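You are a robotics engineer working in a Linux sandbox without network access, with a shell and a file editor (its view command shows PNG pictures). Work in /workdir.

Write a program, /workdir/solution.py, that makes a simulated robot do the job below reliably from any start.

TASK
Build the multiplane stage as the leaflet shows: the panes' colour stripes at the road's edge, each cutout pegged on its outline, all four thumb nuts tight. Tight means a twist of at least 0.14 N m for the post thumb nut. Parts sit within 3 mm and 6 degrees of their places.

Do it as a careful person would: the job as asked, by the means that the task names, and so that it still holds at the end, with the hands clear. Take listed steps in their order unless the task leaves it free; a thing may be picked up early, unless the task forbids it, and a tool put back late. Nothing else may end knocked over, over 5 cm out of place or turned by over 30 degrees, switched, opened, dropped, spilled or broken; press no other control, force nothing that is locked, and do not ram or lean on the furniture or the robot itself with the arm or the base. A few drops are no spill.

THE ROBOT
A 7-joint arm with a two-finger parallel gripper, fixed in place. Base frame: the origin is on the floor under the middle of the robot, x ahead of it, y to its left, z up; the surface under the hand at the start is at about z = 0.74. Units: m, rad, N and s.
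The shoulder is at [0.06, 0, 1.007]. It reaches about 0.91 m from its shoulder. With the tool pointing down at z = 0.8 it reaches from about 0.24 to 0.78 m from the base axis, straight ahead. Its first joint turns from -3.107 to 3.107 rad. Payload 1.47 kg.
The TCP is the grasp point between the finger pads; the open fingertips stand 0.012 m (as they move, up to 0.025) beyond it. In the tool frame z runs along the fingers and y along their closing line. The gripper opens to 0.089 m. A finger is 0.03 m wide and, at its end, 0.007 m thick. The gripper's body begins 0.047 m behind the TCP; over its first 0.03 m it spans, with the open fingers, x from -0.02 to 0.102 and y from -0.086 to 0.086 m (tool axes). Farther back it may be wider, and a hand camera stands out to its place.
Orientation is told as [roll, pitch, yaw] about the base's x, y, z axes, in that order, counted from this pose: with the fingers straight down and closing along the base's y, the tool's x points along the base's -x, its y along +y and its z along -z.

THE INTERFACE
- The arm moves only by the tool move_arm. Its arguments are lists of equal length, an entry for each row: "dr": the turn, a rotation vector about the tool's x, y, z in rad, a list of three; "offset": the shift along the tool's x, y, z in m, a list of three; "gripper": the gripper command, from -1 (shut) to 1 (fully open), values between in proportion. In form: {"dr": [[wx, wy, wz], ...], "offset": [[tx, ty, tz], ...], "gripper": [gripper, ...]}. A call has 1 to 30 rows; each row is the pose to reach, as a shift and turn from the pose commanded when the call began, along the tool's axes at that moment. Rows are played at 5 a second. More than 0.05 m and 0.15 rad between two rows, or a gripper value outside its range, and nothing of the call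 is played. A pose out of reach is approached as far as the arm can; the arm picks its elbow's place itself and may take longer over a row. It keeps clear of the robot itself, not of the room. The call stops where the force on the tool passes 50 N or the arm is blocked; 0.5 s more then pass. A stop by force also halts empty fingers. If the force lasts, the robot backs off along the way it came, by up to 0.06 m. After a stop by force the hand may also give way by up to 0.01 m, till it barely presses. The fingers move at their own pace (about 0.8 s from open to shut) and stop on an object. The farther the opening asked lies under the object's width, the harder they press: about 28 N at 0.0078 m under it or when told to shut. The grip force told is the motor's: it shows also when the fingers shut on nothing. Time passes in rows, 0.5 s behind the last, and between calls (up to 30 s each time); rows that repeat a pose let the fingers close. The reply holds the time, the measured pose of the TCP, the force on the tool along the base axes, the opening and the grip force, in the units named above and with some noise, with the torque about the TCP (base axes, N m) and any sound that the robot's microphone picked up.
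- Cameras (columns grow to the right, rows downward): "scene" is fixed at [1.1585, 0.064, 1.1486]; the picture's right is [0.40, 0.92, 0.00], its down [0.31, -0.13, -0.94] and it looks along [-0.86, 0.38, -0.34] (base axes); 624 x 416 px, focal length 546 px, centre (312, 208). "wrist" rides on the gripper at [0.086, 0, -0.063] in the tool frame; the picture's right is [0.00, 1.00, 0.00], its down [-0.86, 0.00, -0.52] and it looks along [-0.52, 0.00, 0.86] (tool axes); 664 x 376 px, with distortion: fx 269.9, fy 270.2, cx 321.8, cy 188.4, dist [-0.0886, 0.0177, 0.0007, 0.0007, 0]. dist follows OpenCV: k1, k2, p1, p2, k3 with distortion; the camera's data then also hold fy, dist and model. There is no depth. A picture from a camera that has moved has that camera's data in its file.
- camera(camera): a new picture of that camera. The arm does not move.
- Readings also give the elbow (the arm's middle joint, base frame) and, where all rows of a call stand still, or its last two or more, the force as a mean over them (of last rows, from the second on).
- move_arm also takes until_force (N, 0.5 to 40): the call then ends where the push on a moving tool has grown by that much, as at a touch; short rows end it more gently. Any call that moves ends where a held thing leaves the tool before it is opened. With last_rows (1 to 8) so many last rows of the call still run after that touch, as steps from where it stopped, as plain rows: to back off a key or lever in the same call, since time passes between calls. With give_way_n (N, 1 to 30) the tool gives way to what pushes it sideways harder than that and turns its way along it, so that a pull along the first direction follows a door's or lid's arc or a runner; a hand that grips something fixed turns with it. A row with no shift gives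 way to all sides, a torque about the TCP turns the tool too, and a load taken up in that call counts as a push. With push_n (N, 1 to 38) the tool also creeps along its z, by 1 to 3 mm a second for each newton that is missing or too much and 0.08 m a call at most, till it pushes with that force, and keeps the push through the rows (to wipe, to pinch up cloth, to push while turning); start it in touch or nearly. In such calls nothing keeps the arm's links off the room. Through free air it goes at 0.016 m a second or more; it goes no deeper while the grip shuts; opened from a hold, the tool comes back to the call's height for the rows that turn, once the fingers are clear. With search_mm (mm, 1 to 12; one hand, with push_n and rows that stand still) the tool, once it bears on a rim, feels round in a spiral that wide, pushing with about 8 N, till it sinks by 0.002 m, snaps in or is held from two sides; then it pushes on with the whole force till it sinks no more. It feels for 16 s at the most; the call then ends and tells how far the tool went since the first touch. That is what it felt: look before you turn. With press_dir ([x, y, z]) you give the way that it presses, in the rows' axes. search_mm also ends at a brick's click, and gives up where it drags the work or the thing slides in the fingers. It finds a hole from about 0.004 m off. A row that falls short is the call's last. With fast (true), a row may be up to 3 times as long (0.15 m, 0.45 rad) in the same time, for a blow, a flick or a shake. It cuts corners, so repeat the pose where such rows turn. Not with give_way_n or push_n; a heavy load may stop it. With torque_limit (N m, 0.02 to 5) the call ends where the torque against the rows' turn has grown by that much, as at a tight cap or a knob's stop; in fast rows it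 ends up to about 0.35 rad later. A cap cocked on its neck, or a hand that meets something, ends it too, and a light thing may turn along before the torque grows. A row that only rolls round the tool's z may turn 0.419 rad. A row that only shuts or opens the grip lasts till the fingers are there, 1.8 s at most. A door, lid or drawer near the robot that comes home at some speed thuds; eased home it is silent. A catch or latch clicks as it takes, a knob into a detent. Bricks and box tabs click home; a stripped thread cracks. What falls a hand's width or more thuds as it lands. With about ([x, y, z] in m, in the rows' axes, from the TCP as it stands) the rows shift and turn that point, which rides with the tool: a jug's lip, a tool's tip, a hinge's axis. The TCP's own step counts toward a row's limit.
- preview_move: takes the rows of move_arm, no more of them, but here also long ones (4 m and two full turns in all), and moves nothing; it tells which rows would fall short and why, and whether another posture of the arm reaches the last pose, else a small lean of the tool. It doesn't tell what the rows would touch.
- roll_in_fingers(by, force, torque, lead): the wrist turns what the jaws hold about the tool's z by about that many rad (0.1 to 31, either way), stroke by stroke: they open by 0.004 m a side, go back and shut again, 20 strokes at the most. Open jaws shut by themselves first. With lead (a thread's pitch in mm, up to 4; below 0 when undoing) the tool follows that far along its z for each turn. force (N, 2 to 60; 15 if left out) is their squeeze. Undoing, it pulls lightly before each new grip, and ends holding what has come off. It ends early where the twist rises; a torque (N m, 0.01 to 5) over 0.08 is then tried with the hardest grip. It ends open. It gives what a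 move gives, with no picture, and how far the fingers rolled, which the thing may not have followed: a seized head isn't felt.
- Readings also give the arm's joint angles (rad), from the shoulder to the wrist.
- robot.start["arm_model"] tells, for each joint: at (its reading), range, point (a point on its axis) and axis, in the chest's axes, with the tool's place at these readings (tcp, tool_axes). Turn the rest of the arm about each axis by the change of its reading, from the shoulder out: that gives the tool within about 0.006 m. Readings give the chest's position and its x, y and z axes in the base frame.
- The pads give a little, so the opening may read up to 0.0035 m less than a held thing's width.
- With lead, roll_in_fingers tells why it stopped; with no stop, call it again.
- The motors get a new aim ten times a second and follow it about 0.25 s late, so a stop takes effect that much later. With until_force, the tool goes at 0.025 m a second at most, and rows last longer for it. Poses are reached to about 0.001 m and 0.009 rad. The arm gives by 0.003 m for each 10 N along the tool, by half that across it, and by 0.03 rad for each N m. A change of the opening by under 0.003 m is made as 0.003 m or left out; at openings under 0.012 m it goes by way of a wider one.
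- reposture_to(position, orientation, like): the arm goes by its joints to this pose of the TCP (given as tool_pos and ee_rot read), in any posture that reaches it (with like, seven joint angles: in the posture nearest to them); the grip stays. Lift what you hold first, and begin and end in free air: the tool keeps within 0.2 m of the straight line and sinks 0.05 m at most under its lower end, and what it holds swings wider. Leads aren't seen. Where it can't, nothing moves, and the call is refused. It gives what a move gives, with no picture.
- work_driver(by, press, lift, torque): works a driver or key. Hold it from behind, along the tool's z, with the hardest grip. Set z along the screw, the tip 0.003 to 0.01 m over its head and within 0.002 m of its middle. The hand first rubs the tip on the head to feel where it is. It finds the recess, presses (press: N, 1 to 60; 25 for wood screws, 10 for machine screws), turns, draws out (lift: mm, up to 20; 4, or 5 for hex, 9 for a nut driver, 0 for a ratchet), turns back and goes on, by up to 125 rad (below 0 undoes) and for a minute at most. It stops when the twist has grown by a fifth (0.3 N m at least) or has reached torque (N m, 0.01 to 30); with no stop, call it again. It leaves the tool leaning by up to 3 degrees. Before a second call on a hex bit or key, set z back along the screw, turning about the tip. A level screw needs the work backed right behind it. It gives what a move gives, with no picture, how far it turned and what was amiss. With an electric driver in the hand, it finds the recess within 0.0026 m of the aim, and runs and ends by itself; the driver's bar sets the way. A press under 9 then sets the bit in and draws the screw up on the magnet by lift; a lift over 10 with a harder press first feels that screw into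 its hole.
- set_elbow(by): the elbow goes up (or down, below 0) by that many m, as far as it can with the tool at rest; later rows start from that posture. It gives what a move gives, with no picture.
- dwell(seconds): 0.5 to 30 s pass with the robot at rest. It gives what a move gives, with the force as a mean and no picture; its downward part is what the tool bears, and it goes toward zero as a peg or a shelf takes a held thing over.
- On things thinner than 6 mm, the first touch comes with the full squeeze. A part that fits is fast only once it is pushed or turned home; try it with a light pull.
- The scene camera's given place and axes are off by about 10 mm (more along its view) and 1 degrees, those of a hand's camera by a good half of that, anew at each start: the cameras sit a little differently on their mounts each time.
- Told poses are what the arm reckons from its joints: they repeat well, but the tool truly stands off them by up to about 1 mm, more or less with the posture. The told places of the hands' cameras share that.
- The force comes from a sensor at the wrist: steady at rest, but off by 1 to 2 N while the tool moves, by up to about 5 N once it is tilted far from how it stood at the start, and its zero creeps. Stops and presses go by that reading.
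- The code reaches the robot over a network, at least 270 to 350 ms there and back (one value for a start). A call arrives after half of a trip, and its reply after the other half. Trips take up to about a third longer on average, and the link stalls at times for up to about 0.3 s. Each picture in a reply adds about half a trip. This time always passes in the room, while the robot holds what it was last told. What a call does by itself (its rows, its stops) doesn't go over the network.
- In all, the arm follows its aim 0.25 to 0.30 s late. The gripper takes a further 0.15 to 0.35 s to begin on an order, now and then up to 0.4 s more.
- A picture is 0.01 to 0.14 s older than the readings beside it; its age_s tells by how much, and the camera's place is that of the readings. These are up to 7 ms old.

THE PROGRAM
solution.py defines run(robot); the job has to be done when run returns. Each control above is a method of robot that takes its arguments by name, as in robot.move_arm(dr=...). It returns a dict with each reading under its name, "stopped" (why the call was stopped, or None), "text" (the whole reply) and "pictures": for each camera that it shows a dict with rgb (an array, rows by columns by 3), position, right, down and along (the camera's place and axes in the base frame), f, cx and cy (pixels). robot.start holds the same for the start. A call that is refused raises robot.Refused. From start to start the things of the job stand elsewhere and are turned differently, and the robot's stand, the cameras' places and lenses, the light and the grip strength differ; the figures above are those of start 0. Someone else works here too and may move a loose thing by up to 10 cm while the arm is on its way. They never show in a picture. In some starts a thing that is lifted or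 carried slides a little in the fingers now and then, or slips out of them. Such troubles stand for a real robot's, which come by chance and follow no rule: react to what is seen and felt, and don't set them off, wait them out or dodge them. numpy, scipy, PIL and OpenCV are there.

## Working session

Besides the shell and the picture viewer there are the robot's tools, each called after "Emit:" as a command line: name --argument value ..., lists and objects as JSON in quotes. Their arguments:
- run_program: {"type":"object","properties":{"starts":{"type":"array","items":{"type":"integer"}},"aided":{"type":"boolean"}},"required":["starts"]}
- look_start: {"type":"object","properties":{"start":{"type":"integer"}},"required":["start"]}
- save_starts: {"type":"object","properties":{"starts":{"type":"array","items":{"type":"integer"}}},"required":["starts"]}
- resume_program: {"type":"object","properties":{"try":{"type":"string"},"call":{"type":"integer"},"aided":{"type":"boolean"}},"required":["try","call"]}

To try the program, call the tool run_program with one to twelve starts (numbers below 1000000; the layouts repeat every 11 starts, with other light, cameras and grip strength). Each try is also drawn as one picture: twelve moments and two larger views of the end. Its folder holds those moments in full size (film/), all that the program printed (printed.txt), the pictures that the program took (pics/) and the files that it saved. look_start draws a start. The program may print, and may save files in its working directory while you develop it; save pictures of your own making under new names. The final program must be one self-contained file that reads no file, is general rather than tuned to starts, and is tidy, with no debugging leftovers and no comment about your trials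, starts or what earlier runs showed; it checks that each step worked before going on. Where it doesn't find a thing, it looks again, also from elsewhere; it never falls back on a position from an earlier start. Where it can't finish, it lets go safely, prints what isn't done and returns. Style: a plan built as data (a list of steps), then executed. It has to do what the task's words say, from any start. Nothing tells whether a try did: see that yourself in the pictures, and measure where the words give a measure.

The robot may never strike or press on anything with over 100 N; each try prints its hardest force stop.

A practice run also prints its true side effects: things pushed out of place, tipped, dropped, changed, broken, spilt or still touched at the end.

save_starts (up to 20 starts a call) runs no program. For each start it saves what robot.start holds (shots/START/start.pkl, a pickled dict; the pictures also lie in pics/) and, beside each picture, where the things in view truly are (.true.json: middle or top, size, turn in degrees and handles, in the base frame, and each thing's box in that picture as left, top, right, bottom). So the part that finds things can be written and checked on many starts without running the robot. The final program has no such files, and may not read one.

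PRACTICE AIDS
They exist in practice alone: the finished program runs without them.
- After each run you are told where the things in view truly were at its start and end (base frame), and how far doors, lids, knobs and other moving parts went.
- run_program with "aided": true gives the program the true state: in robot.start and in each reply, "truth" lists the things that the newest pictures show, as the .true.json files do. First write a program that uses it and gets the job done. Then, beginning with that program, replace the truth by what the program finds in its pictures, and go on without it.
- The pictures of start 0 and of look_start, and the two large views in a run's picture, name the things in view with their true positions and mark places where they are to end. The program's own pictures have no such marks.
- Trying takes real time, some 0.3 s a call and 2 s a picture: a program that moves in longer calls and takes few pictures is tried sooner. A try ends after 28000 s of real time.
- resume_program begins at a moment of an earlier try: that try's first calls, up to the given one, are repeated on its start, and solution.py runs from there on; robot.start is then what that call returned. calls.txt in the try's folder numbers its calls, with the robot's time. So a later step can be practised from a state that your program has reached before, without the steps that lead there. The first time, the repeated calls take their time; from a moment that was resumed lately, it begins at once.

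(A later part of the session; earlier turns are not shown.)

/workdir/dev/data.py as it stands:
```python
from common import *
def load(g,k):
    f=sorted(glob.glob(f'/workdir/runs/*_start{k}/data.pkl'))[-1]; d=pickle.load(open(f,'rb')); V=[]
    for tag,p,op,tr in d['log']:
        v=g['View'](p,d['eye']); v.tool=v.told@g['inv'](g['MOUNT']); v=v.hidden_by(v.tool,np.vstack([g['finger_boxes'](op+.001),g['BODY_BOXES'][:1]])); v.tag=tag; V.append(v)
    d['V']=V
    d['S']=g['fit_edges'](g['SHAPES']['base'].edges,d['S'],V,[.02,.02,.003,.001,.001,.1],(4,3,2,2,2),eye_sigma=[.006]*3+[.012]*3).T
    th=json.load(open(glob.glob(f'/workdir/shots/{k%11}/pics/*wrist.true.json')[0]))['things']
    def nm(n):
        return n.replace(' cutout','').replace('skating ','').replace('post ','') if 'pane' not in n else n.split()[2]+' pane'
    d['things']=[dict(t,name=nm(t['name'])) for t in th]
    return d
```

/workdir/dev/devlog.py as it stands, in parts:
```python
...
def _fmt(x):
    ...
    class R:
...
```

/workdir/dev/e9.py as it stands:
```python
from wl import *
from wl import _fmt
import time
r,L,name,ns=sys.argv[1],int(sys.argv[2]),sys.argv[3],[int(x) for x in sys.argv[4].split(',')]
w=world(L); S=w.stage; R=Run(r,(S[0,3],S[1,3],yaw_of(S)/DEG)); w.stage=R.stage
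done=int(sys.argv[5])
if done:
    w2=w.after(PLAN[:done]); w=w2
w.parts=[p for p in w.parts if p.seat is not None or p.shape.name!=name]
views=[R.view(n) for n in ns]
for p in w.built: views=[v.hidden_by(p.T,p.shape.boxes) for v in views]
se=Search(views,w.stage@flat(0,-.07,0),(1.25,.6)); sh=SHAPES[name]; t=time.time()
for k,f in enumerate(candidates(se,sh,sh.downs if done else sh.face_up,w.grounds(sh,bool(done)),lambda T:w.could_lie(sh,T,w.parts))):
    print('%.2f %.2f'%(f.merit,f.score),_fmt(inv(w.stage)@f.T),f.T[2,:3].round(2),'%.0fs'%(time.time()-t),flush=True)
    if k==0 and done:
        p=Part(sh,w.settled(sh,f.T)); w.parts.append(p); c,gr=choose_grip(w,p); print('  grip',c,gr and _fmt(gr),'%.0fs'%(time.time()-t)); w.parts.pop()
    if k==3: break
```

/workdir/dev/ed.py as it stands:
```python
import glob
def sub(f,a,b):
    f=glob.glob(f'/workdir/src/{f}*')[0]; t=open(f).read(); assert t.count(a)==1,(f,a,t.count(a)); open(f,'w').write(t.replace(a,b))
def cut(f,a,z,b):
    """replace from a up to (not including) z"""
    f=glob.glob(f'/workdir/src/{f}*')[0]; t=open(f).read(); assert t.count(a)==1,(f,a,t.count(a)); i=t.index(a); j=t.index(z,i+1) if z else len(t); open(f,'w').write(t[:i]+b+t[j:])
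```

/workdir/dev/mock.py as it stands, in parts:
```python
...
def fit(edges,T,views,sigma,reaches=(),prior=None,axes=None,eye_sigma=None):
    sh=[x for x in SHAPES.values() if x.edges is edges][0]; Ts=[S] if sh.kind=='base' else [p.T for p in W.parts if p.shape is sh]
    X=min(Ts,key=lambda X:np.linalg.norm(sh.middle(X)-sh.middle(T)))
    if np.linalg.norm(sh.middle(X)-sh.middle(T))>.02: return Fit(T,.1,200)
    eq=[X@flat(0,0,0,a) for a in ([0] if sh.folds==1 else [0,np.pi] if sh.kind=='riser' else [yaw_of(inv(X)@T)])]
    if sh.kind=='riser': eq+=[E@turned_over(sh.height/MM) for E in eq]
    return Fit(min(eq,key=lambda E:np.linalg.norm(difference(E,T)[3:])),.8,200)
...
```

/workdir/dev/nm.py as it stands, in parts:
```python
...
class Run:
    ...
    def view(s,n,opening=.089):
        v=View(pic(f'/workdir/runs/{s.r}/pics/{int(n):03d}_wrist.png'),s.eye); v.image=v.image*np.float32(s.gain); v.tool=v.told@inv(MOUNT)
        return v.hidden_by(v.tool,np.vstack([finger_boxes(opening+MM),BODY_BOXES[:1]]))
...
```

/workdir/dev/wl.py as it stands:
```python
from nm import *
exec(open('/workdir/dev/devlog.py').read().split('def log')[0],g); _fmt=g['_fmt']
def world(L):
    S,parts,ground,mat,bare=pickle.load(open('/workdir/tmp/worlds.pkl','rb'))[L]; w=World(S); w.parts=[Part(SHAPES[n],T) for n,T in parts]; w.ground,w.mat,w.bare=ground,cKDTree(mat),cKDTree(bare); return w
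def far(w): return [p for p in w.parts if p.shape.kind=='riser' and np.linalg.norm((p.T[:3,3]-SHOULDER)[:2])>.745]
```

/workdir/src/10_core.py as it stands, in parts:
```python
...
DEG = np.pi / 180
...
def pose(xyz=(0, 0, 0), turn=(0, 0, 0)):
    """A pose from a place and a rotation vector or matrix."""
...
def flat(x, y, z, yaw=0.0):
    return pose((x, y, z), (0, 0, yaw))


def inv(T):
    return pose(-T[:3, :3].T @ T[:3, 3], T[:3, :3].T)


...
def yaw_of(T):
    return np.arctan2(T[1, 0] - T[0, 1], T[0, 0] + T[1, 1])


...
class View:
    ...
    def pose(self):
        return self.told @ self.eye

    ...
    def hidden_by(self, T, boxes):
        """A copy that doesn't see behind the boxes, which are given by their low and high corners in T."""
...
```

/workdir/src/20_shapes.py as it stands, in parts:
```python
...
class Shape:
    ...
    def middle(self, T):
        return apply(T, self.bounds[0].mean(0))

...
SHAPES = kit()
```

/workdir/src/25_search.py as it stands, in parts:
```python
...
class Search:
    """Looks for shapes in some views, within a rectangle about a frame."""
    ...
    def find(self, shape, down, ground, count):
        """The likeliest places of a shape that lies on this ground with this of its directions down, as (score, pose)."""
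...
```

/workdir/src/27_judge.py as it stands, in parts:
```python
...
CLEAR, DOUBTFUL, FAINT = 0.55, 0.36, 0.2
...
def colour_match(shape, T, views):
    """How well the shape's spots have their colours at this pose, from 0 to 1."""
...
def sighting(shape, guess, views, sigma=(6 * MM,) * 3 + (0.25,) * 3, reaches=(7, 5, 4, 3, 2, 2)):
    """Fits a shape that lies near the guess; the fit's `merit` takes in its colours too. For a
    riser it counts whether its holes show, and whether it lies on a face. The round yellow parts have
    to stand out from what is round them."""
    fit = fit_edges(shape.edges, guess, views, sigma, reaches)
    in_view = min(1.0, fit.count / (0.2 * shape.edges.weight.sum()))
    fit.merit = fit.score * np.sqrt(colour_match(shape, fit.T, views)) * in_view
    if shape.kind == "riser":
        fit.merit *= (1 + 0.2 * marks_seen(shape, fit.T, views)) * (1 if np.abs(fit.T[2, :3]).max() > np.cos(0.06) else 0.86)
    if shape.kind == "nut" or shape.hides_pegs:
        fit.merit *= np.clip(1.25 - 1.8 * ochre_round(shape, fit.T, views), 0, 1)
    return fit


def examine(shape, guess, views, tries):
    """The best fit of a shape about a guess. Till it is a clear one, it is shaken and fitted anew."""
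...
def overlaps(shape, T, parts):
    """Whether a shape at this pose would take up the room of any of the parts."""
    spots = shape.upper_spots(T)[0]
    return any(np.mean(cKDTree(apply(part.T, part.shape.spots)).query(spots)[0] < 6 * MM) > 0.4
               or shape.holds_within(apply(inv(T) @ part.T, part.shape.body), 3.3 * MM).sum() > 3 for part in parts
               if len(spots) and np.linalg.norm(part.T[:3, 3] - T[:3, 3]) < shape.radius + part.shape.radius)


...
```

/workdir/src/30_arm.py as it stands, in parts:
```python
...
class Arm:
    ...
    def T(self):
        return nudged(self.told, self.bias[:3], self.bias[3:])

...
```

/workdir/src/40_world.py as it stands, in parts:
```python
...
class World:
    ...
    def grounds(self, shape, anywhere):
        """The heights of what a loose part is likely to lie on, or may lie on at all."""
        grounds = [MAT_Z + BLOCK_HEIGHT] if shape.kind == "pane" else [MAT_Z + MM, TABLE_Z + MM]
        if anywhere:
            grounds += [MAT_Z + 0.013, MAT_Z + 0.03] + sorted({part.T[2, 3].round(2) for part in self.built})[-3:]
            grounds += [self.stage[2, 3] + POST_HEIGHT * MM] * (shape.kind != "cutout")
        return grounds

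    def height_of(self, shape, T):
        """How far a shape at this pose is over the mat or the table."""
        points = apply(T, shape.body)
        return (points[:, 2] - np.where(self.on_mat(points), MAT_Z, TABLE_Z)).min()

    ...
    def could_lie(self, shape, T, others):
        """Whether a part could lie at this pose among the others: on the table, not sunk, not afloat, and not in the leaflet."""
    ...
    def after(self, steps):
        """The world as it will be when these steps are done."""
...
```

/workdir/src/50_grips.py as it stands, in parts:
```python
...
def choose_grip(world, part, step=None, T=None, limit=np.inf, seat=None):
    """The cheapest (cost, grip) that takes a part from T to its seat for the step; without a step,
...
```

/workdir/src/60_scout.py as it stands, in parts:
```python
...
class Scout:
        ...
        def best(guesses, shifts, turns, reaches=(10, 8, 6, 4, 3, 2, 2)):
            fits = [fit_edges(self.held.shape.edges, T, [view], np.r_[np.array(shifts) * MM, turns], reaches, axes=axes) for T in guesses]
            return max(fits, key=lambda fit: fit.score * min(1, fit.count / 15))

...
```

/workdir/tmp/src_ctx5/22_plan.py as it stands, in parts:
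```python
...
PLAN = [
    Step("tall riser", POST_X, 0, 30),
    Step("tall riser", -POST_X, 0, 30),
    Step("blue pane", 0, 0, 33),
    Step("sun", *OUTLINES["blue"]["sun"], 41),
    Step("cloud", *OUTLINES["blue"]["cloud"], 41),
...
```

Emit:
run_program --starts '[2001,2012,2023,2034,2045,2056,2067,2009,2020,2007]' --aided true

```text
start 2001: the program ran to its end; ended at 204 s after 79 calls; force stops 0; side effects: none; picture: runs/029_start2001/film.png
truly, at the start (base frame, m): tall riser middle [0.535, 0.37, 0.764], turned 0.0 degrees; tall riser middle [0.655, 0.37, 0.764], turned 0.0 degrees; pane with blue grips middle [0.605, 0.535, 0.765], turned 0.0 degrees; cloud cutout middle [0.425, 0.396, 0.758], turned 0.0 degrees; sun cutout middle [0.255, 0.277, 0.751], turned 62.0 degrees; medium riser middle [0.495, 0.37, 0.761], turned 0.0 degrees; medium riser middle [0.615, 0.37, 0.761], turned 0.0 degrees; pane with green grips middle [0.095, 0.365, 0.765], turned 0.0 degrees; house cutout middle [0.338, 0.294, 0.756], turned -116.0 degrees; tree cutout middle [0.255, 0.395, 0.758], turned 0.0 degrees; low riser middle [0.575, 0.37, 0.758], turned 0.0 degrees; low riser middle [0.741, 0.399, 0.755], turned -154.0 degrees; pane with purple grips middle [0.057, 0.548, 0.763], turned -84.0 degrees; skating cat cutout middle [0.426, 0.323, 0.758], turned 0.0 degrees; ramp cutout middle [0.339, 0.396, 0.758], turned 0.0 degrees; post thumb nut middle [0.233, 0.482, 0.755], turned 0.0 degrees
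truly, at the end (base frame, m): tall riser middle [0.535, 0.37, 0.764], turned 0.0 degrees; tall riser middle [0.655, 0.37, 0.764], turned 0.0 degrees; pane with blue grips middle [0.605, 0.535, 0.765], turned 0.0 degrees; cloud cutout middle [0.425, 0.396, 0.758], turned 0.0 degrees; sun cutout middle [0.255, 0.277, 0.751], turned 62.0 degrees; medium riser middle [0.495, 0.37, 0.761], turned 0.0 degrees; medium riser middle [0.615, 0.37, 0.761], turned 0.0 degrees; pane with green grips middle [0.095, 0.365, 0.765], turned 0.0 degrees; house cutout middle [0.338, 0.294, 0.756], turned -116.0 degrees; tree cutout middle [0.255, 0.395, 0.758], turned 0.0 degrees; low riser middle [0.575, 0.37, 0.758], turned 0.0 degrees; low riser middle [0.219, 0.439, 0.758], turned 90.0 degrees; pane with purple grips middle [0.057, 0.548, 0.763], turned -84.0 degrees; skating cat cutout middle [0.426, 0.323, 0.758], turned 0.0 degrees; ramp cutout middle [0.339, 0.396, 0.758], turned 0.0 degrees; post thumb nut middle [0.233, 0.482, 0.755], turned 0.0 degrees
VARIANT 1
FETCHED

start 2012: the program ran to its end; ended at 138 s after 59 calls; force stops 0; side effects: none; picture: runs/029_start2012/film.png
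truly, at the start (base frame, m): tall riser middle [0.535, 0.37, 0.764], turned 0.0 degrees; tall riser middle [0.655, 0.37, 0.764], turned 0.0 degrees; pane with blue grips middle [0.605, 0.535, 0.765], turned 0.0 degrees; cloud cutout middle [0.425, 0.396, 0.758], turned 0.0 degrees; sun cutout middle [0.255, 0.277, 0.751], turned 62.0 degrees; medium riser middle [0.495, 0.37, 0.761], turned 0.0 degrees; medium riser middle [0.615, 0.37, 0.761], turned 0.0 degrees; pane with green grips middle [0.095, 0.365, 0.765], turned 0.0 degrees; house cutout middle [0.338, 0.294, 0.756], turned -116.0 degrees; tree cutout middle [0.255, 0.395, 0.758], turned 0.0 degrees; low riser middle [0.575, 0.37, 0.758], turned 0.0 degrees; low riser middle [0.741, 0.399, 0.755], turned -154.0 degrees; pane with purple grips middle [0.057, 0.548, 0.763], turned -84.0 degrees; skating cat cutout middle [0.426, 0.323, 0.758], turned 0.0 degrees; ramp cutout middle [0.339, 0.396, 0.758], turned 0.0 degrees; post thumb nut middle [0.233, 0.482, 0.755], turned 0.0 degrees
truly, at the end (base frame, m): tall riser middle [0.535, 0.37, 0.764], turned 0.0 degrees; tall riser middle [0.655, 0.37, 0.764], turned 0.0 degrees; pane with blue grips middle [0.605, 0.535, 0.765], turned 0.0 degrees; cloud cutout middle [0.425, 0.396, 0.758], turned 0.0 degrees; sun cutout middle [0.255, 0.277, 0.751], turned 62.0 degrees; medium riser middle [0.495, 0.37, 0.761], turned 0.0 degrees; medium riser middle [0.615, 0.37, 0.761], turned 0.0 degrees; pane with green grips middle [0.095, 0.365, 0.765], turned 0.0 degrees; house cutout middle [0.338, 0.294, 0.756], turned -116.0 degrees; tree cutout middle [0.255, 0.395, 0.758], turned 0.0 degrees; low riser middle [0.575, 0.37, 0.758], turned 0.0 degrees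; low riser middle [0.274, 0.44, 0.758], turned 90.0 degrees; pane with purple grips middle [0.057, 0.548, 0.763], turned -84.0 degrees; skating cat cutout middle [0.426, 0.323, 0.758], turned 0.0 degrees; ramp cutout middle [0.339, 0.396, 0.758], turned 0.0 degrees; post thumb nut middle [0.233, 0.482, 0.755], turned 0.0 degrees
VARIANT 0
FETCHED

start 2023: the program ran to its end; ended at 99 s after 41 calls; force stops 0; side effects: none; picture: runs/029_start2023/film.png
truly, at the start (base frame, m): tall riser middle [0.535, 0.37, 0.764], turned 0.0 degrees; tall riser middle [0.655, 0.37, 0.764], turned 0.0 degrees; pane with blue grips middle [0.605, 0.535, 0.765], turned 0.0 degrees; cloud cutout middle [0.425, 0.396, 0.758], turned 0.0 degrees; sun cutout middle [0.255, 0.277, 0.751], turned 62.0 degrees; medium riser middle [0.495, 0.37, 0.761], turned 0.0 degrees; medium riser middle [0.615, 0.37, 0.761], turned 0.0 degrees; pane with green grips middle [0.095, 0.365, 0.765], turned 0.0 degrees; house cutout middle [0.338, 0.294, 0.756], turned -116.0 degrees; tree cutout middle [0.255, 0.395, 0.758], turned 0.0 degrees; low riser middle [0.575, 0.37, 0.758], turned 0.0 degrees; low riser middle [0.741, 0.399, 0.755], turned -154.0 degrees; pane with purple grips middle [0.057, 0.548, 0.763], turned -84.0 degrees; skating cat cutout middle [0.426, 0.323, 0.758], turned 0.0 degrees; ramp cutout middle [0.339, 0.396, 0.758], turned 0.0 degrees; post thumb nut middle [0.233, 0.482, 0.755], turned 0.0 degrees
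truly, at the end (base frame, m): tall riser middle [0.535, 0.37, 0.764], turned 0.0 degrees; tall riser middle [0.655, 0.37, 0.764], turned 0.0 degrees; pane with blue grips middle [0.605, 0.535, 0.765], turned 0.0 degrees; cloud cutout middle [0.425, 0.396, 0.758], turned 0.0 degrees; sun cutout middle [0.255, 0.277, 0.751], turned 62.0 degrees; medium riser middle [0.495, 0.37, 0.761], turned 0.0 degrees; medium riser middle [0.615, 0.37, 0.761], turned 0.0 degrees; pane with green grips middle [0.095, 0.365, 0.765], turned 0.0 degrees; house cutout middle [0.338, 0.294, 0.756], turned -116.0 degrees; tree cutout middle [0.255, 0.395, 0.758], turned 0.0 degrees; low riser middle [0.575, 0.37, 0.758], turned 0.0 degrees; low riser middle [0.738, 0.404, 0.749], turned 177.0 degrees; pane with purple grips middle [0.057, 0.548, 0.763], turned -84.0 degrees; skating cat cutout middle [0.426, 0.323, 0.758], turned 0.0 degrees; ramp cutout middle [0.339, 0.396, 0.758], turned 0.0 degrees; post thumb nut middle [0.233, 0.482, 0.755], turned 0.0 degrees
VARIANT 1
TROUBLE the low riser slipped out of the fingers

start 2034: the program ran to its end; ended at 155 s after 68 calls; force stops 0; side effects: none; picture: runs/029_start2034/film.png
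truly, at the start (base frame, m): tall riser middle [0.535, 0.37, 0.764], turned 0.0 degrees; tall riser middle [0.655, 0.37, 0.764], turned 0.0 degrees; pane with blue grips middle [0.605, 0.535, 0.765], turned 0.0 degrees; cloud cutout middle [0.425, 0.396, 0.758], turned 0.0 degrees; sun cutout middle [0.255, 0.277, 0.751], turned 62.0 degrees; medium riser middle [0.495, 0.37, 0.761], turned 0.0 degrees; medium riser middle [0.615, 0.37, 0.761], turned 0.0 degrees; pane with green grips middle [0.095, 0.365, 0.765], turned 0.0 degrees; house cutout middle [0.338, 0.294, 0.756], turned -116.0 degrees; tree cutout middle [0.255, 0.395, 0.758], turned 0.0 degrees; low riser middle [0.575, 0.37, 0.758], turned 0.0 degrees; low riser middle [0.741, 0.399, 0.755], turned -154.0 degrees; pane with purple grips middle [0.057, 0.548, 0.763], turned -84.0 degrees; skating cat cutout middle [0.426, 0.323, 0.758], turned 0.0 degrees; ramp cutout middle [0.339, 0.396, 0.758], turned 0.0 degrees; post thumb nut middle [0.233, 0.482, 0.755], turned 0.0 degrees
truly, at the end (base frame, m): tall riser middle [0.535, 0.37, 0.764], turned 0.0 degrees; tall riser middle [0.655, 0.37, 0.764], turned 0.0 degrees; pane with blue grips middle [0.605, 0.535, 0.765], turned 0.0 degrees; cloud cutout middle [0.425, 0.396, 0.758], turned 0.0 degrees; sun cutout middle [0.255, 0.277, 0.751], turned 62.0 degrees; medium riser middle [0.495, 0.37, 0.761], turned 0.0 degrees; medium riser middle [0.615, 0.37, 0.761], turned 0.0 degrees; pane with green grips middle [0.095, 0.365, 0.765], turned 0.0 degrees; house cutout middle [0.338, 0.294, 0.756], turned -116.0 degrees; tree cutout middle [0.255, 0.395, 0.758], turned 0.0 degrees; low riser middle [0.575, 0.37, 0.758], turned 0.0 degrees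; low riser middle [0.317, 0.35, 0.758], turned -90.0 degrees; pane with purple grips middle [0.057, 0.548, 0.763], turned -84.0 degrees; skating cat cutout middle [0.426, 0.323, 0.758], turned 0.0 degrees; ramp cutout middle [0.339, 0.396, 0.758], turned 0.0 degrees; post thumb nut middle [0.233, 0.482, 0.755], turned 0.0 degrees
VARIANT 0
FETCHED

start 2045: the program ran to its end; ended at 147 s after 65 calls; force stops 0; side effects: none; picture: runs/029_start2045/film.png
truly, at the start (base frame, m): tall riser middle [0.535, 0.37, 0.764], turned 0.0 degrees; tall riser middle [0.655, 0.37, 0.764], turned 0.0 degrees; pane with blue grips middle [0.605, 0.535, 0.765], turned 0.0 degrees; cloud cutout middle [0.425, 0.396, 0.758], turned 0.0 degrees; sun cutout middle [0.255, 0.277, 0.751], turned 62.0 degrees; medium riser middle [0.495, 0.37, 0.761], turned 0.0 degrees; medium riser middle [0.615, 0.37, 0.761], turned 0.0 degrees; pane with green grips middle [0.095, 0.365, 0.765], turned 0.0 degrees; house cutout middle [0.338, 0.294, 0.756], turned -116.0 degrees; tree cutout middle [0.255, 0.395, 0.758], turned 0.0 degrees; low riser middle [0.575, 0.37, 0.758], turned 0.0 degrees; low riser middle [0.741, 0.399, 0.755], turned -154.0 degrees; pane with purple grips middle [0.057, 0.548, 0.763], turned -84.0 degrees; skating cat cutout middle [0.426, 0.323, 0.758], turned 0.0 degrees; ramp cutout middle [0.339, 0.396, 0.758], turned 0.0 degrees; post thumb nut middle [0.233, 0.482, 0.755], turned 0.0 degrees
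truly, at the end (base frame, m): tall riser middle [0.535, 0.37, 0.764], turned 0.0 degrees; tall riser middle [0.655, 0.37, 0.764], turned 0.0 degrees; pane with blue grips middle [0.605, 0.535, 0.765], turned 0.0 degrees; cloud cutout middle [0.425, 0.396, 0.758], turned 0.0 degrees; sun cutout middle [0.255, 0.277, 0.751], turned 62.0 degrees; medium riser middle [0.495, 0.37, 0.761], turned 0.0 degrees; medium riser middle [0.615, 0.37, 0.761], turned 0.0 degrees; pane with green grips middle [0.095, 0.365, 0.765], turned 0.0 degrees; house cutout middle [0.338, 0.294, 0.756], turned -116.0 degrees; tree cutout middle [0.255, 0.395, 0.758], turned 0.0 degrees; low riser middle [0.575, 0.37, 0.758], turned 0.0 degrees; low riser middle [0.219, 0.44, 0.758], turned 90.0 degrees; pane with purple grips middle [0.057, 0.548, 0.763], turned -84.0 degrees; skating cat cutout middle [0.426, 0.323, 0.758], turned 0.0 degrees; ramp cutout middle [0.339, 0.396, 0.758], turned 0.0 degrees; post thumb nut middle [0.233, 0.482, 0.755], turned 0.0 degrees
VARIANT 1
FETCHED

start 2056: the program ran to its end; ended at 117 s after 51 calls; force stops 0; side effects: none; picture: runs/029_start2056/film.png
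truly, at the start (base frame, m): tall riser middle [0.535, 0.37, 0.764], turned 0.0 degrees; tall riser middle [0.655, 0.37, 0.764], turned 0.0 degrees; pane with blue grips middle [0.605, 0.535, 0.765], turned 0.0 degrees; cloud cutout middle [0.425, 0.396, 0.758], turned 0.0 degrees; sun cutout middle [0.255, 0.277, 0.751], turned 62.0 degrees; medium riser middle [0.495, 0.37, 0.761], turned 0.0 degrees; medium riser middle [0.615, 0.37, 0.761], turned 0.0 degrees; pane with green grips middle [0.095, 0.365, 0.765], turned 0.0 degrees; house cutout middle [0.338, 0.294, 0.756], turned -116.0 degrees; tree cutout middle [0.255, 0.395, 0.758], turned 0.0 degrees; low riser middle [0.575, 0.37, 0.758], turned 0.0 degrees; low riser middle [0.741, 0.399, 0.755], turned -154.0 degrees; pane with purple grips middle [0.057, 0.548, 0.763], turned -84.0 degrees; skating cat cutout middle [0.426, 0.323, 0.758], turned 0.0 degrees; ramp cutout middle [0.339, 0.396, 0.758], turned 0.0 degrees; post thumb nut middle [0.233, 0.482, 0.755], turned 0.0 degrees
truly, at the end (base frame, m): tall riser middle [0.535, 0.37, 0.764], turned 0.0 degrees; tall riser middle [0.655, 0.37, 0.764], turned 0.0 degrees; pane with blue grips middle [0.605, 0.535, 0.765], turned 0.0 degrees; cloud cutout middle [0.425, 0.396, 0.758], turned 0.0 degrees; sun cutout middle [0.255, 0.277, 0.751], turned 62.0 degrees; medium riser middle [0.495, 0.37, 0.761], turned 0.0 degrees; medium riser middle [0.615, 0.37, 0.761], turned 0.0 degrees; pane with green grips middle [0.095, 0.365, 0.765], turned 0.0 degrees; house cutout middle [0.338, 0.294, 0.756], turned -116.0 degrees; tree cutout middle [0.255, 0.395, 0.758], turned 0.0 degrees; low riser middle [0.575, 0.37, 0.758], turned 0.0 degrees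; low riser middle [0.75, 0.402, 0.749], turned -165.0 degrees; pane with purple grips middle [0.057, 0.548, 0.763], turned -84.0 degrees; skating cat cutout middle [0.426, 0.323, 0.758], turned 0.0 degrees; ramp cutout middle [0.339, 0.396, 0.758], turned 0.0 degrees; post thumb nut middle [0.233, 0.482, 0.755], turned 0.0 degrees
VARIANT 1
TROUBLE the low riser was not gripped as meant

start 2067: the program ran to its end; ended at 161 s after 76 calls; force stops 0; side effects: none; picture: runs/029_start2067/film.png
truly, at the start (base frame, m): tall riser middle [0.535, 0.37, 0.764], turned 0.0 degrees; tall riser middle [0.655, 0.37, 0.764], turned 0.0 degrees; pane with blue grips middle [0.605, 0.535, 0.765], turned 0.0 degrees; cloud cutout middle [0.425, 0.396, 0.758], turned 0.0 degrees; sun cutout middle [0.255, 0.277, 0.751], turned 62.0 degrees; medium riser middle [0.495, 0.37, 0.761], turned 0.0 degrees; medium riser middle [0.615, 0.37, 0.761], turned 0.0 degrees; pane with green grips middle [0.095, 0.365, 0.765], turned 0.0 degrees; house cutout middle [0.338, 0.294, 0.756], turned -116.0 degrees; tree cutout middle [0.255, 0.395, 0.758], turned 0.0 degrees; low riser middle [0.575, 0.37, 0.758], turned 0.0 degrees; low riser middle [0.741, 0.399, 0.755], turned -154.0 degrees; pane with purple grips middle [0.057, 0.548, 0.763], turned -84.0 degrees; skating cat cutout middle [0.426, 0.323, 0.758], turned 0.0 degrees; ramp cutout middle [0.339, 0.396, 0.758], turned 0.0 degrees; post thumb nut middle [0.233, 0.482, 0.755], turned 0.0 degrees
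truly, at the end (base frame, m): tall riser middle [0.535, 0.37, 0.764], turned 0.0 degrees; tall riser middle [0.655, 0.37, 0.764], turned 0.0 degrees; pane with blue grips middle [0.605, 0.535, 0.765], turned 0.0 degrees; cloud cutout middle [0.425, 0.396, 0.758], turned 0.0 degrees; sun cutout middle [0.255, 0.277, 0.751], turned 62.0 degrees; medium riser middle [0.495, 0.37, 0.761], turned 0.0 degrees; medium riser middle [0.615, 0.37, 0.761], turned 0.0 degrees; pane with green grips middle [0.095, 0.365, 0.765], turned 0.0 degrees; house cutout middle [0.338, 0.294, 0.756], turned -116.0 degrees; tree cutout middle [0.255, 0.395, 0.758], turned 0.0 degrees; low riser middle [0.575, 0.37, 0.758], turned 0.0 degrees; low riser middle [0.231, 0.442, 0.758], turned 90.0 degrees; pane with purple grips middle [0.057, 0.548, 0.763], turned -84.0 degrees; skating cat cutout middle [0.426, 0.323, 0.758], turned 0.0 degrees; ramp cutout middle [0.339, 0.396, 0.758], turned 0.0 degrees; post thumb nut middle [0.233, 0.482, 0.755], turned 0.0 degrees
VARIANT 1
FETCHED

start 2009: the program ran to its end; ended at 142 s after 63 calls; force stops 0; side effects: none; picture: runs/029_start2009/film.png
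truly, at the start (base frame, m): tall riser middle [0.485, 0.42, 0.764], turned 0.0 degrees; tall riser middle [0.751, 0.41, 0.755], turned 19.0 degrees; pane with blue grips middle [0.555, 0.585, 0.765], turned 0.0 degrees; cloud cutout middle [0.375, 0.446, 0.758], turned 0.0 degrees; sun cutout middle [0.18, 0.326, 0.751], turned 21.0 degrees; medium riser middle [0.445, 0.42, 0.761], turned 0.0 degrees; medium riser middle [0.565, 0.42, 0.761], turned 0.0 degrees; pane with green grips middle [0.025, 0.415, 0.765], turned -174.0 degrees; house cutout middle [0.276, 0.314, 0.747], turned -136.0 degrees; tree cutout middle [0.182, 0.422, 0.755], turned 120.0 degrees; low riser middle [0.525, 0.42, 0.758], turned 0.0 degrees; low riser middle [0.645, 0.42, 0.758], turned 0.0 degrees; pane with purple grips middle [0.045, 0.585, 0.765], turned 0.0 degrees; skating cat cutout middle [0.376, 0.373, 0.758], turned 0.0 degrees; ramp cutout middle [0.289, 0.446, 0.758], turned 0.0 degrees; post thumb nut middle [0.183, 0.532, 0.755], turned 0.0 degrees
truly, at the end (base frame, m): tall riser middle [0.485, 0.42, 0.764], turned 0.0 degrees; tall riser middle [0.203, 0.484, 0.764], turned -90.0 degrees; pane with blue grips middle [0.555, 0.585, 0.765], turned 0.0 degrees; cloud cutout middle [0.375, 0.446, 0.758], turned 0.0 degrees; sun cutout middle [0.18, 0.326, 0.751], turned 21.0 degrees; medium riser middle [0.445, 0.42, 0.761], turned 0.0 degrees; medium riser middle [0.565, 0.42, 0.761], turned 0.0 degrees; pane with green grips middle [0.025, 0.415, 0.765], turned -174.0 degrees; house cutout middle [0.276, 0.314, 0.747], turned -136.0 degrees; tree cutout middle [0.182, 0.422, 0.755], turned 120.0 degrees; low riser middle [0.525, 0.42, 0.758], turned 0.0 degrees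; low riser middle [0.645, 0.42, 0.758], turned 0.0 degrees; pane with purple grips middle [0.045, 0.585, 0.765], turned 0.0 degrees; skating cat cutout middle [0.376, 0.373, 0.758], turned 0.0 degrees; ramp cutout middle [0.289, 0.446, 0.758], turned 0.0 degrees; post thumb nut middle [0.183, 0.532, 0.755], turned 0.0 degrees
VARIANT 1
FETCHED

start 2020: the program ran to its end; ended at 125 s after 64 calls; force stops 0; side effects: none; picture: runs/029_start2020/film.png
truly, at the start (base frame, m): tall riser middle [0.485, 0.42, 0.764], turned 0.0 degrees; tall riser middle [0.751, 0.41, 0.755], turned 19.0 degrees; pane with blue grips middle [0.555, 0.585, 0.765], turned 0.0 degrees; cloud cutout middle [0.375, 0.446, 0.758], turned 0.0 degrees; sun cutout middle [0.18, 0.326, 0.751], turned 21.0 degrees; medium riser middle [0.445, 0.42, 0.761], turned 0.0 degrees; medium riser middle [0.565, 0.42, 0.761], turned 0.0 degrees; pane with green grips middle [0.025, 0.415, 0.765], turned -174.0 degrees; house cutout middle [0.276, 0.314, 0.747], turned -136.0 degrees; tree cutout middle [0.182, 0.422, 0.755], turned 120.0 degrees; low riser middle [0.525, 0.42, 0.758], turned 0.0 degrees; low riser middle [0.645, 0.42, 0.758], turned 0.0 degrees; pane with purple grips middle [0.045, 0.585, 0.765], turned 0.0 degrees; skating cat cutout middle [0.376, 0.373, 0.758], turned 0.0 degrees; ramp cutout middle [0.289, 0.446, 0.758], turned 0.0 degrees; post thumb nut middle [0.183, 0.532, 0.755], turned 0.0 degrees
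truly, at the end (base frame, m): tall riser middle [0.485, 0.42, 0.764], turned 0.0 degrees; tall riser middle [0.201, 0.483, 0.764], turned -90.0 degrees; pane with blue grips middle [0.555, 0.585, 0.765], turned 0.0 degrees; cloud cutout middle [0.375, 0.446, 0.758], turned 0.0 degrees; sun cutout middle [0.18, 0.326, 0.751], turned 21.0 degrees; medium riser middle [0.445, 0.42, 0.761], turned 0.0 degrees; medium riser middle [0.565, 0.42, 0.761], turned 0.0 degrees; pane with green grips middle [0.025, 0.415, 0.765], turned -174.0 degrees; house cutout middle [0.276, 0.314, 0.747], turned -136.0 degrees; tree cutout middle [0.182, 0.422, 0.755], turned 120.0 degrees; low riser middle [0.525, 0.42, 0.758], turned 0.0 degrees; low riser middle [0.645, 0.42, 0.758], turned 0.0 degrees; pane with purple grips middle [0.045, 0.585, 0.765], turned 0.0 degrees; skating cat cutout middle [0.376, 0.373, 0.758], turned 0.0 degrees; ramp cutout middle [0.289, 0.446, 0.758], turned 0.0 degrees; post thumb nut middle [0.183, 0.532, 0.755], turned 0.0 degrees
VARIANT 1
FETCHED

start 2007: the program ran to its end; ended at 149 s after 67 calls; force stops 0; side effects: none; picture: runs/029_start2007/film.png
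truly, at the start (base frame, m): tall riser middle [0.535, 0.37, 0.764], turned 0.0 degrees; tall riser middle [0.655, 0.37, 0.764], turned 0.0 degrees; pane with blue grips middle [0.605, 0.535, 0.765], turned 0.0 degrees; cloud cutout middle [0.434, 0.418, 0.757], turned -102.0 degrees; sun cutout middle [0.252, 0.295, 0.756], turned 170.0 degrees; medium riser middle [0.495, 0.37, 0.761], turned 0.0 degrees; medium riser middle [0.62, 0.394, 0.761], turned 3.0 degrees; pane with green grips middle [-0.002, 0.345, 0.762], turned -166.0 degrees; house cutout middle [0.34, 0.323, 0.758], turned 0.0 degrees; tree cutout middle [0.226, 0.362, 0.755], turned -167.0 degrees; low riser middle [0.575, 0.37, 0.758], turned 0.0 degrees; low riser middle [0.803, 0.395, 0.749], turned -151.0 degrees; pane with purple grips middle [0.095, 0.535, 0.765], turned 0.0 degrees; skating cat cutout middle [0.426, 0.323, 0.758], turned 0.0 degrees; ramp cutout middle [0.339, 0.396, 0.758], turned 0.0 degrees; post thumb nut middle [0.239, 0.493, 0.755], turned 160.0 degrees
truly, at the end (base frame, m): tall riser middle [0.535, 0.37, 0.764], turned 0.0 degrees; tall riser middle [0.655, 0.37, 0.764], turned 0.0 degrees; pane with blue grips middle [0.605, 0.535, 0.765], turned 0.0 degrees; cloud cutout middle [0.434, 0.418, 0.757], turned -102.0 degrees; sun cutout middle [0.252, 0.295, 0.756], turned 170.0 degrees; medium riser middle [0.495, 0.37, 0.761], turned 0.0 degrees; medium riser middle [0.62, 0.394, 0.761], turned 3.0 degrees; pane with green grips middle [-0.002, 0.345, 0.762], turned -166.0 degrees; house cutout middle [0.34, 0.323, 0.758], turned 0.0 degrees; tree cutout middle [0.226, 0.362, 0.755], turned -167.0 degrees; low riser middle [0.575, 0.37, 0.758], turned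 0.0 degrees; low riser middle [0.185, 0.44, 0.758], turned -91.0 degrees; pane with purple grips middle [0.095, 0.535, 0.765], turned 0.0 degrees; skating cat cutout middle [0.426, 0.323, 0.758], turned 0.0 degrees; ramp cutout middle [0.339, 0.396, 0.758], turned 0.0 degrees; post thumb nut middle [0.239, 0.493, 0.755], turned 160.0 degrees
VARIANT 1
FETCHED
```

```bash
cd /workdir/dev; export OMP_NUM_THREADS=1; cat ../tmp/o2.txt ../tmp/o3.txt; tail -3 ../tmp/o4.txt | cut -c1-250; cat lg.sh; for s in 2001 2012 2023 2034 2045 2056 2067; do echo == $s; grep -hE "TAKE|gripped|hold|moved|INSPECT|approach" ../runs/029_start$s/log.txt | cut -c1-190 | head -7; done
```

```text
0.45 0.59 <210.5 -261.2 -4.7 y90.0 t109.6> [-0.94 -0.   -0.34] 41s
  grip 8.734785302555997 g0,20/999 f0 l30 d5 sh-6 44s
0.45 0.59 <210.2 -261.5 -5.3 y89.9 t109.4> [-0.94 -0.01 -0.33] 44s
0.45 0.61 <3.7 -263.1 -6.9 y90.3 t112.5> [-0.92  0.   -0.38] 44s
0.44 0.59 <-377.2 -261.4 -4.6 y89.3 t107.8> [-0.95 -0.01 -0.3 ] 44s
0.71 0.72 <225.3 -149.8 7.0 y0.1 t2.0> [-0.03  0.    1.  ] 1s
0.58 0.70 <412.5 -173.5 3.3 y81.6 t6.2> [0.05 0.09 0.99] 1s
Stopped, because the cloud can't be gripped where it lies. Not done: cloud, medium riser, medium riser, green pane, tree, house, low riser, low riser, purple pane, ramp, cat, thumb nut, thumb nut, thumb nut, thumb nut.
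t 1567 cpu 321 troubles ['the thumb nut slipped out of the fingers', 'the thumb nut slipped out of the fingers', 'the thumb nut slipped out of the fingers', 'the thumb nut slipped out of the fingers', 'the thumb nut slipped out of the fingers', 'the 
   drops 17 hits {}
#!/bin/bash
# lg.sh run from to [pattern] : log lines between two clock times
awk -v a=$2 -v b=$3 '$1>=a && $1<=b' /workdir/runs/$1/log.txt | grep -E "${4:-.}" | grep -v " found " | sed -e 's/clock.*ft_force/F/; s/| chest position[^|]*| chest axes[^|]*//' | cut -c1-${W:-150}
== 2001
  97 p16 INSPECT sun 0.561 0.752 0 <-94.6 -246.8 -3.1 y-87.4 t38.0>
  97 p16 TAKE low riser <392.1 -120.2 4.2 y25.4 t11.3> g0,0/0 f0 l40 d16 sk-30 ro10
 148 p18 gripped 0.0181 0.018 [-0.1 0.4 0.8 3.0 -1.3 5.4]
 152 p19 hold 0.42 [-0.4 -0.9 -0.1 4.0 -7.3 -4.6] slid 0.65 [-4.1 -1.4 5.3 0.1 58.5 2.3]
 152 p19 moved 0.667 [-3.7 -1.4 5.2 1.1 50.7 3.9]
 161 p20 hold 0.617 [0.1 0.0 -0.0 -0.8 -0.1 0.7] slid 0.632 [0.3 0.0 -0.3 -0.8 1.5 0.9]
 194 p23 INSPECT low riser 0.581 0.661 0.991 <-131.1 -80.4 7.2 y89.7 t0.3>
== 2012
  48 p13 TAKE low riser <392.2 -120.2 4.5 y25.2 t11.4> g0,-36/0 f0 l40 d16 sk-45
  84 p15 gripped 0.018 0.018 [1.8 -0.1 -0.6 2.7 -0.2 -1.9]
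  88 p16 hold 0.392 [-0.1 0.4 0.1 -2.7 0.9 3.3] slid 0.5 [-1.8 0.5 2.7 -2.0 78.8 1.7]
  88 p16 moved 0.505 [-1.3 0.5 2.8 -2.6 69.8 2.1]
  96 p17 hold 0.384 [-0.0 0.3 -0.0 -0.2 -1.4 0.2] slid 0.375 [0.6 0.2 -0.9 2.5 20.7 -3.1]
  96 p17 moved 0.566 [7.6 0.2 2.5 3.8 19.5 -5.6]
 127 p20 INSPECT low riser 0.631 0.647 0.992 <-75.8 -80.0 7.6 y90.1 t0.7>
== 2023
  48 p13 TAKE low riser <392.3 -120.1 4.7 y25.4 t10.5> g0,0/0 f0 l40 d16 sk-30 ro10
  91 p15 gripped 0.0184 0.018 [0.5 -0.3 0.2 -4.6 0.8 -0.5]
== 2034
  51 p13 TAKE low riser <392.2 -120.6 5.1 y25.5 t11.1> g0,-36/0 f0 l40 d16 sk-45
  81 p15 gripped 0.0179 0.018 [-0.5 -0.5 0.2 1.1 3.0 -0.4]
  86 p16 hold 0.463 [0.1 0.0 -0.0 -0.5 4.4 0.9] slid 0.494 [-0.0 0.0 -0.1 -1.0 33.3 1.4]
  86 p16 moved 0.671 [6.1 0.1 3.4 -1.4 62.8 -0.2]
 113 p17 hold 0.616 [0.0 0.1 -0.3 2.6 2.7 -3.4] slid 0.635 [0.3 0.1 -0.5 3.5 -2.2 -3.5]
 145 p20 INSPECT low riser 0.791 0.806 0.992 <-33.3 -170.0 7.5 y-90.3 t0.4>
== 2045
  48 p13 TAKE low riser <392.1 -120.3 5.2 y25.3 t9.5> g0,0/0 f0 l40 d16 sk-30 ro10
  92 p15 gripped 0.0179 0.018 [0.2 -0.3 0.5 3.4 -2.5 2.2]
  95 p16 hold 0.405 [-0.4 -1.0 -0.0 3.7 -8.5 -3.8] slid 0.584 [-3.1 -1.4 4.0 0.8 36.3 3.4]
  95 p16 moved 0.598 [-2.9 -1.4 4.2 -0.3 22.6 3.4]
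 105 p17 hold 0.608 [0.0 0.0 0.0 -0.3 -0.2 0.1] slid 0.621 [0.2 0.0 0.5 -1.1 -22.3 1.1]
 138 p20 INSPECT low riser 0.811 0.828 0.991 <-130.5 -80.1 7.6 y-90.2 t0.2>
== 2056
  63 p16 INSPECT low riser 0.499 0.787 0.986 <392.0 -120.6 3.9 y26.3 t16.9>
  63 p16 TAKE low riser <392.0 -120.6 5.9 y26.3 t16.9> g0,0/0 f0 l30 d16 sk-30 ro20
 110 p18 gripped 0 0.018 [0.7 0.1 -0.4 2.3 -1.6 -1.1]
== 2067
  66 p16 INSPECT low riser 0.709 0.746 0.992 <391.6 -120.0 3.2 y25.0 t0.1>
  66 p16 TAKE low riser <391.6 -120.0 5.2 y25.0 t0.0> g0,0/0 f0 l40 d13 sk-30
 106 p18 gripped 0.018 0.018 [0.9 -0.1 -1.0 -3.2 0.1 -0.7]
 110 p19 hold 0.365 [-0.3 -0.1 -0.0 0.9 -5.3 -1.0] slid 0.58 [-5.6 -0.1 7.1 6.6 88.2 -10.3]
 110 p19 moved 0.716 [-4.8 -0.1 8.7 9.0 10.2 -8.8]
 119 p20 hold 0.624 [0.1 0.2 0.0 -1.2 1.7 1.6] slid 0.638 [-0.3 0.1 -0.9 0.6 47.6 0.0]
 150 p23 INSPECT low riser 0.65 0.761 0.99 <-119.1 -78.1 7.8 y90.0 t0.2>
```

```bash
cd /workdir/dev; export OMP_NUM_THREADS=1; python - <<'E'
from ed import *
sub('27','''    """Fits a shape that lies near the guess; the fit's `merit` takes in its colours too. For a
    riser it counts whether its holes show, and whether it lies on a face. The round yellow parts have
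    to stand out from what is round them."""''','''    """Fits a shape that lies near the guess; the fit's `merit` takes in its colours too. For a riser it
    counts whether its holes show and whether it lies on a face; a dark one's colour has to end where
    it ends. The round yellow parts have to stand out from what is round them."""''')
sub('27','''np.cos(0.06) else 0.86)
''','''np.cos(0.06) else 0.86)
        if fit.merit > FAINT and "wood" not in shape.spot_colours:
            beyond = min(colour_match(shape, fit.T @ flat(0, side * 2 * shape.radius, 0), views) for side in (-1, 1))
            fit.merit *= np.clip(1.3 - 2 * beyond, 0, 1)
''')
E
grep -n "argv\|SLIP\|slip" mock.py | head -8; (timeout 280 python e9.py 028_start1002 1 'medium riser' 585,587,589,591,593,595,597 6 > ../tmp/o2.txt 2>&1 &) ; cat > e10.py <<'E'
from wl import *
from wl import _fmt
w=world(10); p=far(w)[0]; w.parts=[q for q in w.parts if q is p or q.shape.kind!='riser']
for x,y,a in [(.738,.404,-3),(.75,.402,15),(.742,.40,0),(.76,.40,0),(.76,.42,-20)]:
    p.T=flat(x,y,.758,a*DEG); c,gr=choose_grip(w,p); print(x,y,a,'%.1f'%c,gr and _fmt(gr),flush=True)
E
timeout 200 python e10.py; sleep 20; cat ../tmp/o2.txt
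```

```text
1:"""mock.py layout seed slip : control flow on a kinematic robot with true perception"""
5:L,seed,slip=int(sys.argv[1]),int(sys.argv[2]),float(sys.argv[3]); rng=np.random.default_rng(seed)
62:                s.op=R.expect()-.0015; s.held=(p,inv(s.T)@p.T); s.fuse=int(rng.integers(4,30)) if rng.random()<slip and p not in s.turn else None; return
0.738 0.404 -3 6.7 g0,-48/0 f0 l30 d7
0.75 0.402 15 6.3 g0,-48/0 f0 l30 d16 sk-30
0.742 0.4 0 6.6 g0,-48/0 f0 l30 d13 gap7
0.76 0.4 0 5.1 g0,-36/0 f0 l30 d16 sk-15
0.76 0.42 -20 3.9 g0,-12/0 f0 l30 d16
```

```bash
cd /workdir/dev; export OMP_NUM_THREADS=1; (timeout 500 python mock.py 10 5 0.1 > ../tmp/o4.txt 2>&1 &); sleep 40; cat ../tmp/o2.txt
```

```text
0.34 0.59 <-377.2 -261.4 -4.6 y89.3 t107.8> [-0.95 -0.01 -0.3 ] 39s
  grip 8.482225661196129 g0,-20/999 f1 l40 d5 sh-6 41s
0.30 0.63 <11.4 -263.2 -7.0 y90.7 t112.6> [-0.92  0.01 -0.38] 41s
0.29 0.62 <186.9 -260.9 -4.3 y90.4 t109.1> [-0.95  0.   -0.33] 41s
0.28 0.39 <58.6 8.8 113.4 y-161.7 t42.0> [ 0.26 -0.62  0.74] 41s
```

```bash
cd /workdir/dev; export OMP_NUM_THREADS=1; cat > e11.py <<'E'
from wl import *
from wl import _fmt
w=world(1); S=w.stage; R=Run('028_start1002',(S[0,3],S[1,3],yaw_of(S)/DEG)); w.stage=R.stage; w=w.after(PLAN[:6]); sh=SHAPES['medium riser']
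w.parts=[p for p in w.parts if p.seat is not None or p.shape is not sh]
views=[R.view(n) for n in (585,587,589,591,593,595,597)]
for p in w.built: views=[v.hidden_by(p.T,p.shape.boxes) for v in views]
mid=np.array([.594,.249,.793]); best=None
for a in (25,35,45):
  for yaw in (0,15,-15):
    for s in (1,-1):
        Rm=(w.stage@flat(0,0,0,yaw*DEG)@pose(turn=(a*DEG,0,0))@pose(turn=(0,s*90*DEG,0)))[:3,:3]; T=pose(mid,Rm)@flat(0,0,.012)
        f=examine(sh,T,views,6)
        if best is None or f.merit>best.merit: best=f
f=best; print(f.merit,f.score,_fmt(inv(w.stage)@f.T),f.T[2,:3],sh.middle(f.T),w.could_lie(sh,f.T,w.parts),overlaps(sh,f.T,w.parts),w.height_of(sh,f.T))
se=Search(views,w.stage@flat(0,-.07,0),(1.25,.6))
pl=sorted([(p[0],k,gz,p[1]) for k,d in enumerate(sh.downs) for gz in w.grounds(sh,True) for p in se.find(sh,d,gz,10)],key=lambda p:-p[0])
free=[p for p in pl if w.could_lie(sh,p[3],w.parts)]
print(len(pl),len(free),[round(p[0],2) for p in free[:60:6]])
for i,p in enumerate(pl):
    if np.linalg.norm(sh.middle(p[3])[:2]-mid[:2])<.03: print(i,'%.2f'%p[0],sh.downs[p[1]].round(2),'%.3f'%p[2],_fmt(inv(w.stage)@p[3]),w.could_lie(sh,p[3],w.parts))
E
timeout 200 python e11.py | head -20
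```

```text
0.5776931458903685 0.805633766619774 <32.1 -75.5 32.1 y-25.3 t97.4> [ 0.7968  0.5904 -0.1284] [0.593  0.2494 0.7921] True False 0.0007547154551973412
800 164 [np.float32(0.64), np.float32(0.61), np.float32(0.57), np.float32(0.55), np.float32(0.53), np.float32(0.52), np.float32(0.5), np.float32(0.48), np.float32(0.48), np.float32(0.46)]
480 0.27 [ 0.    0.82 -0.57] 0.800 <27.5 -62.5 103.6 y-81.8 t55.0> True
```

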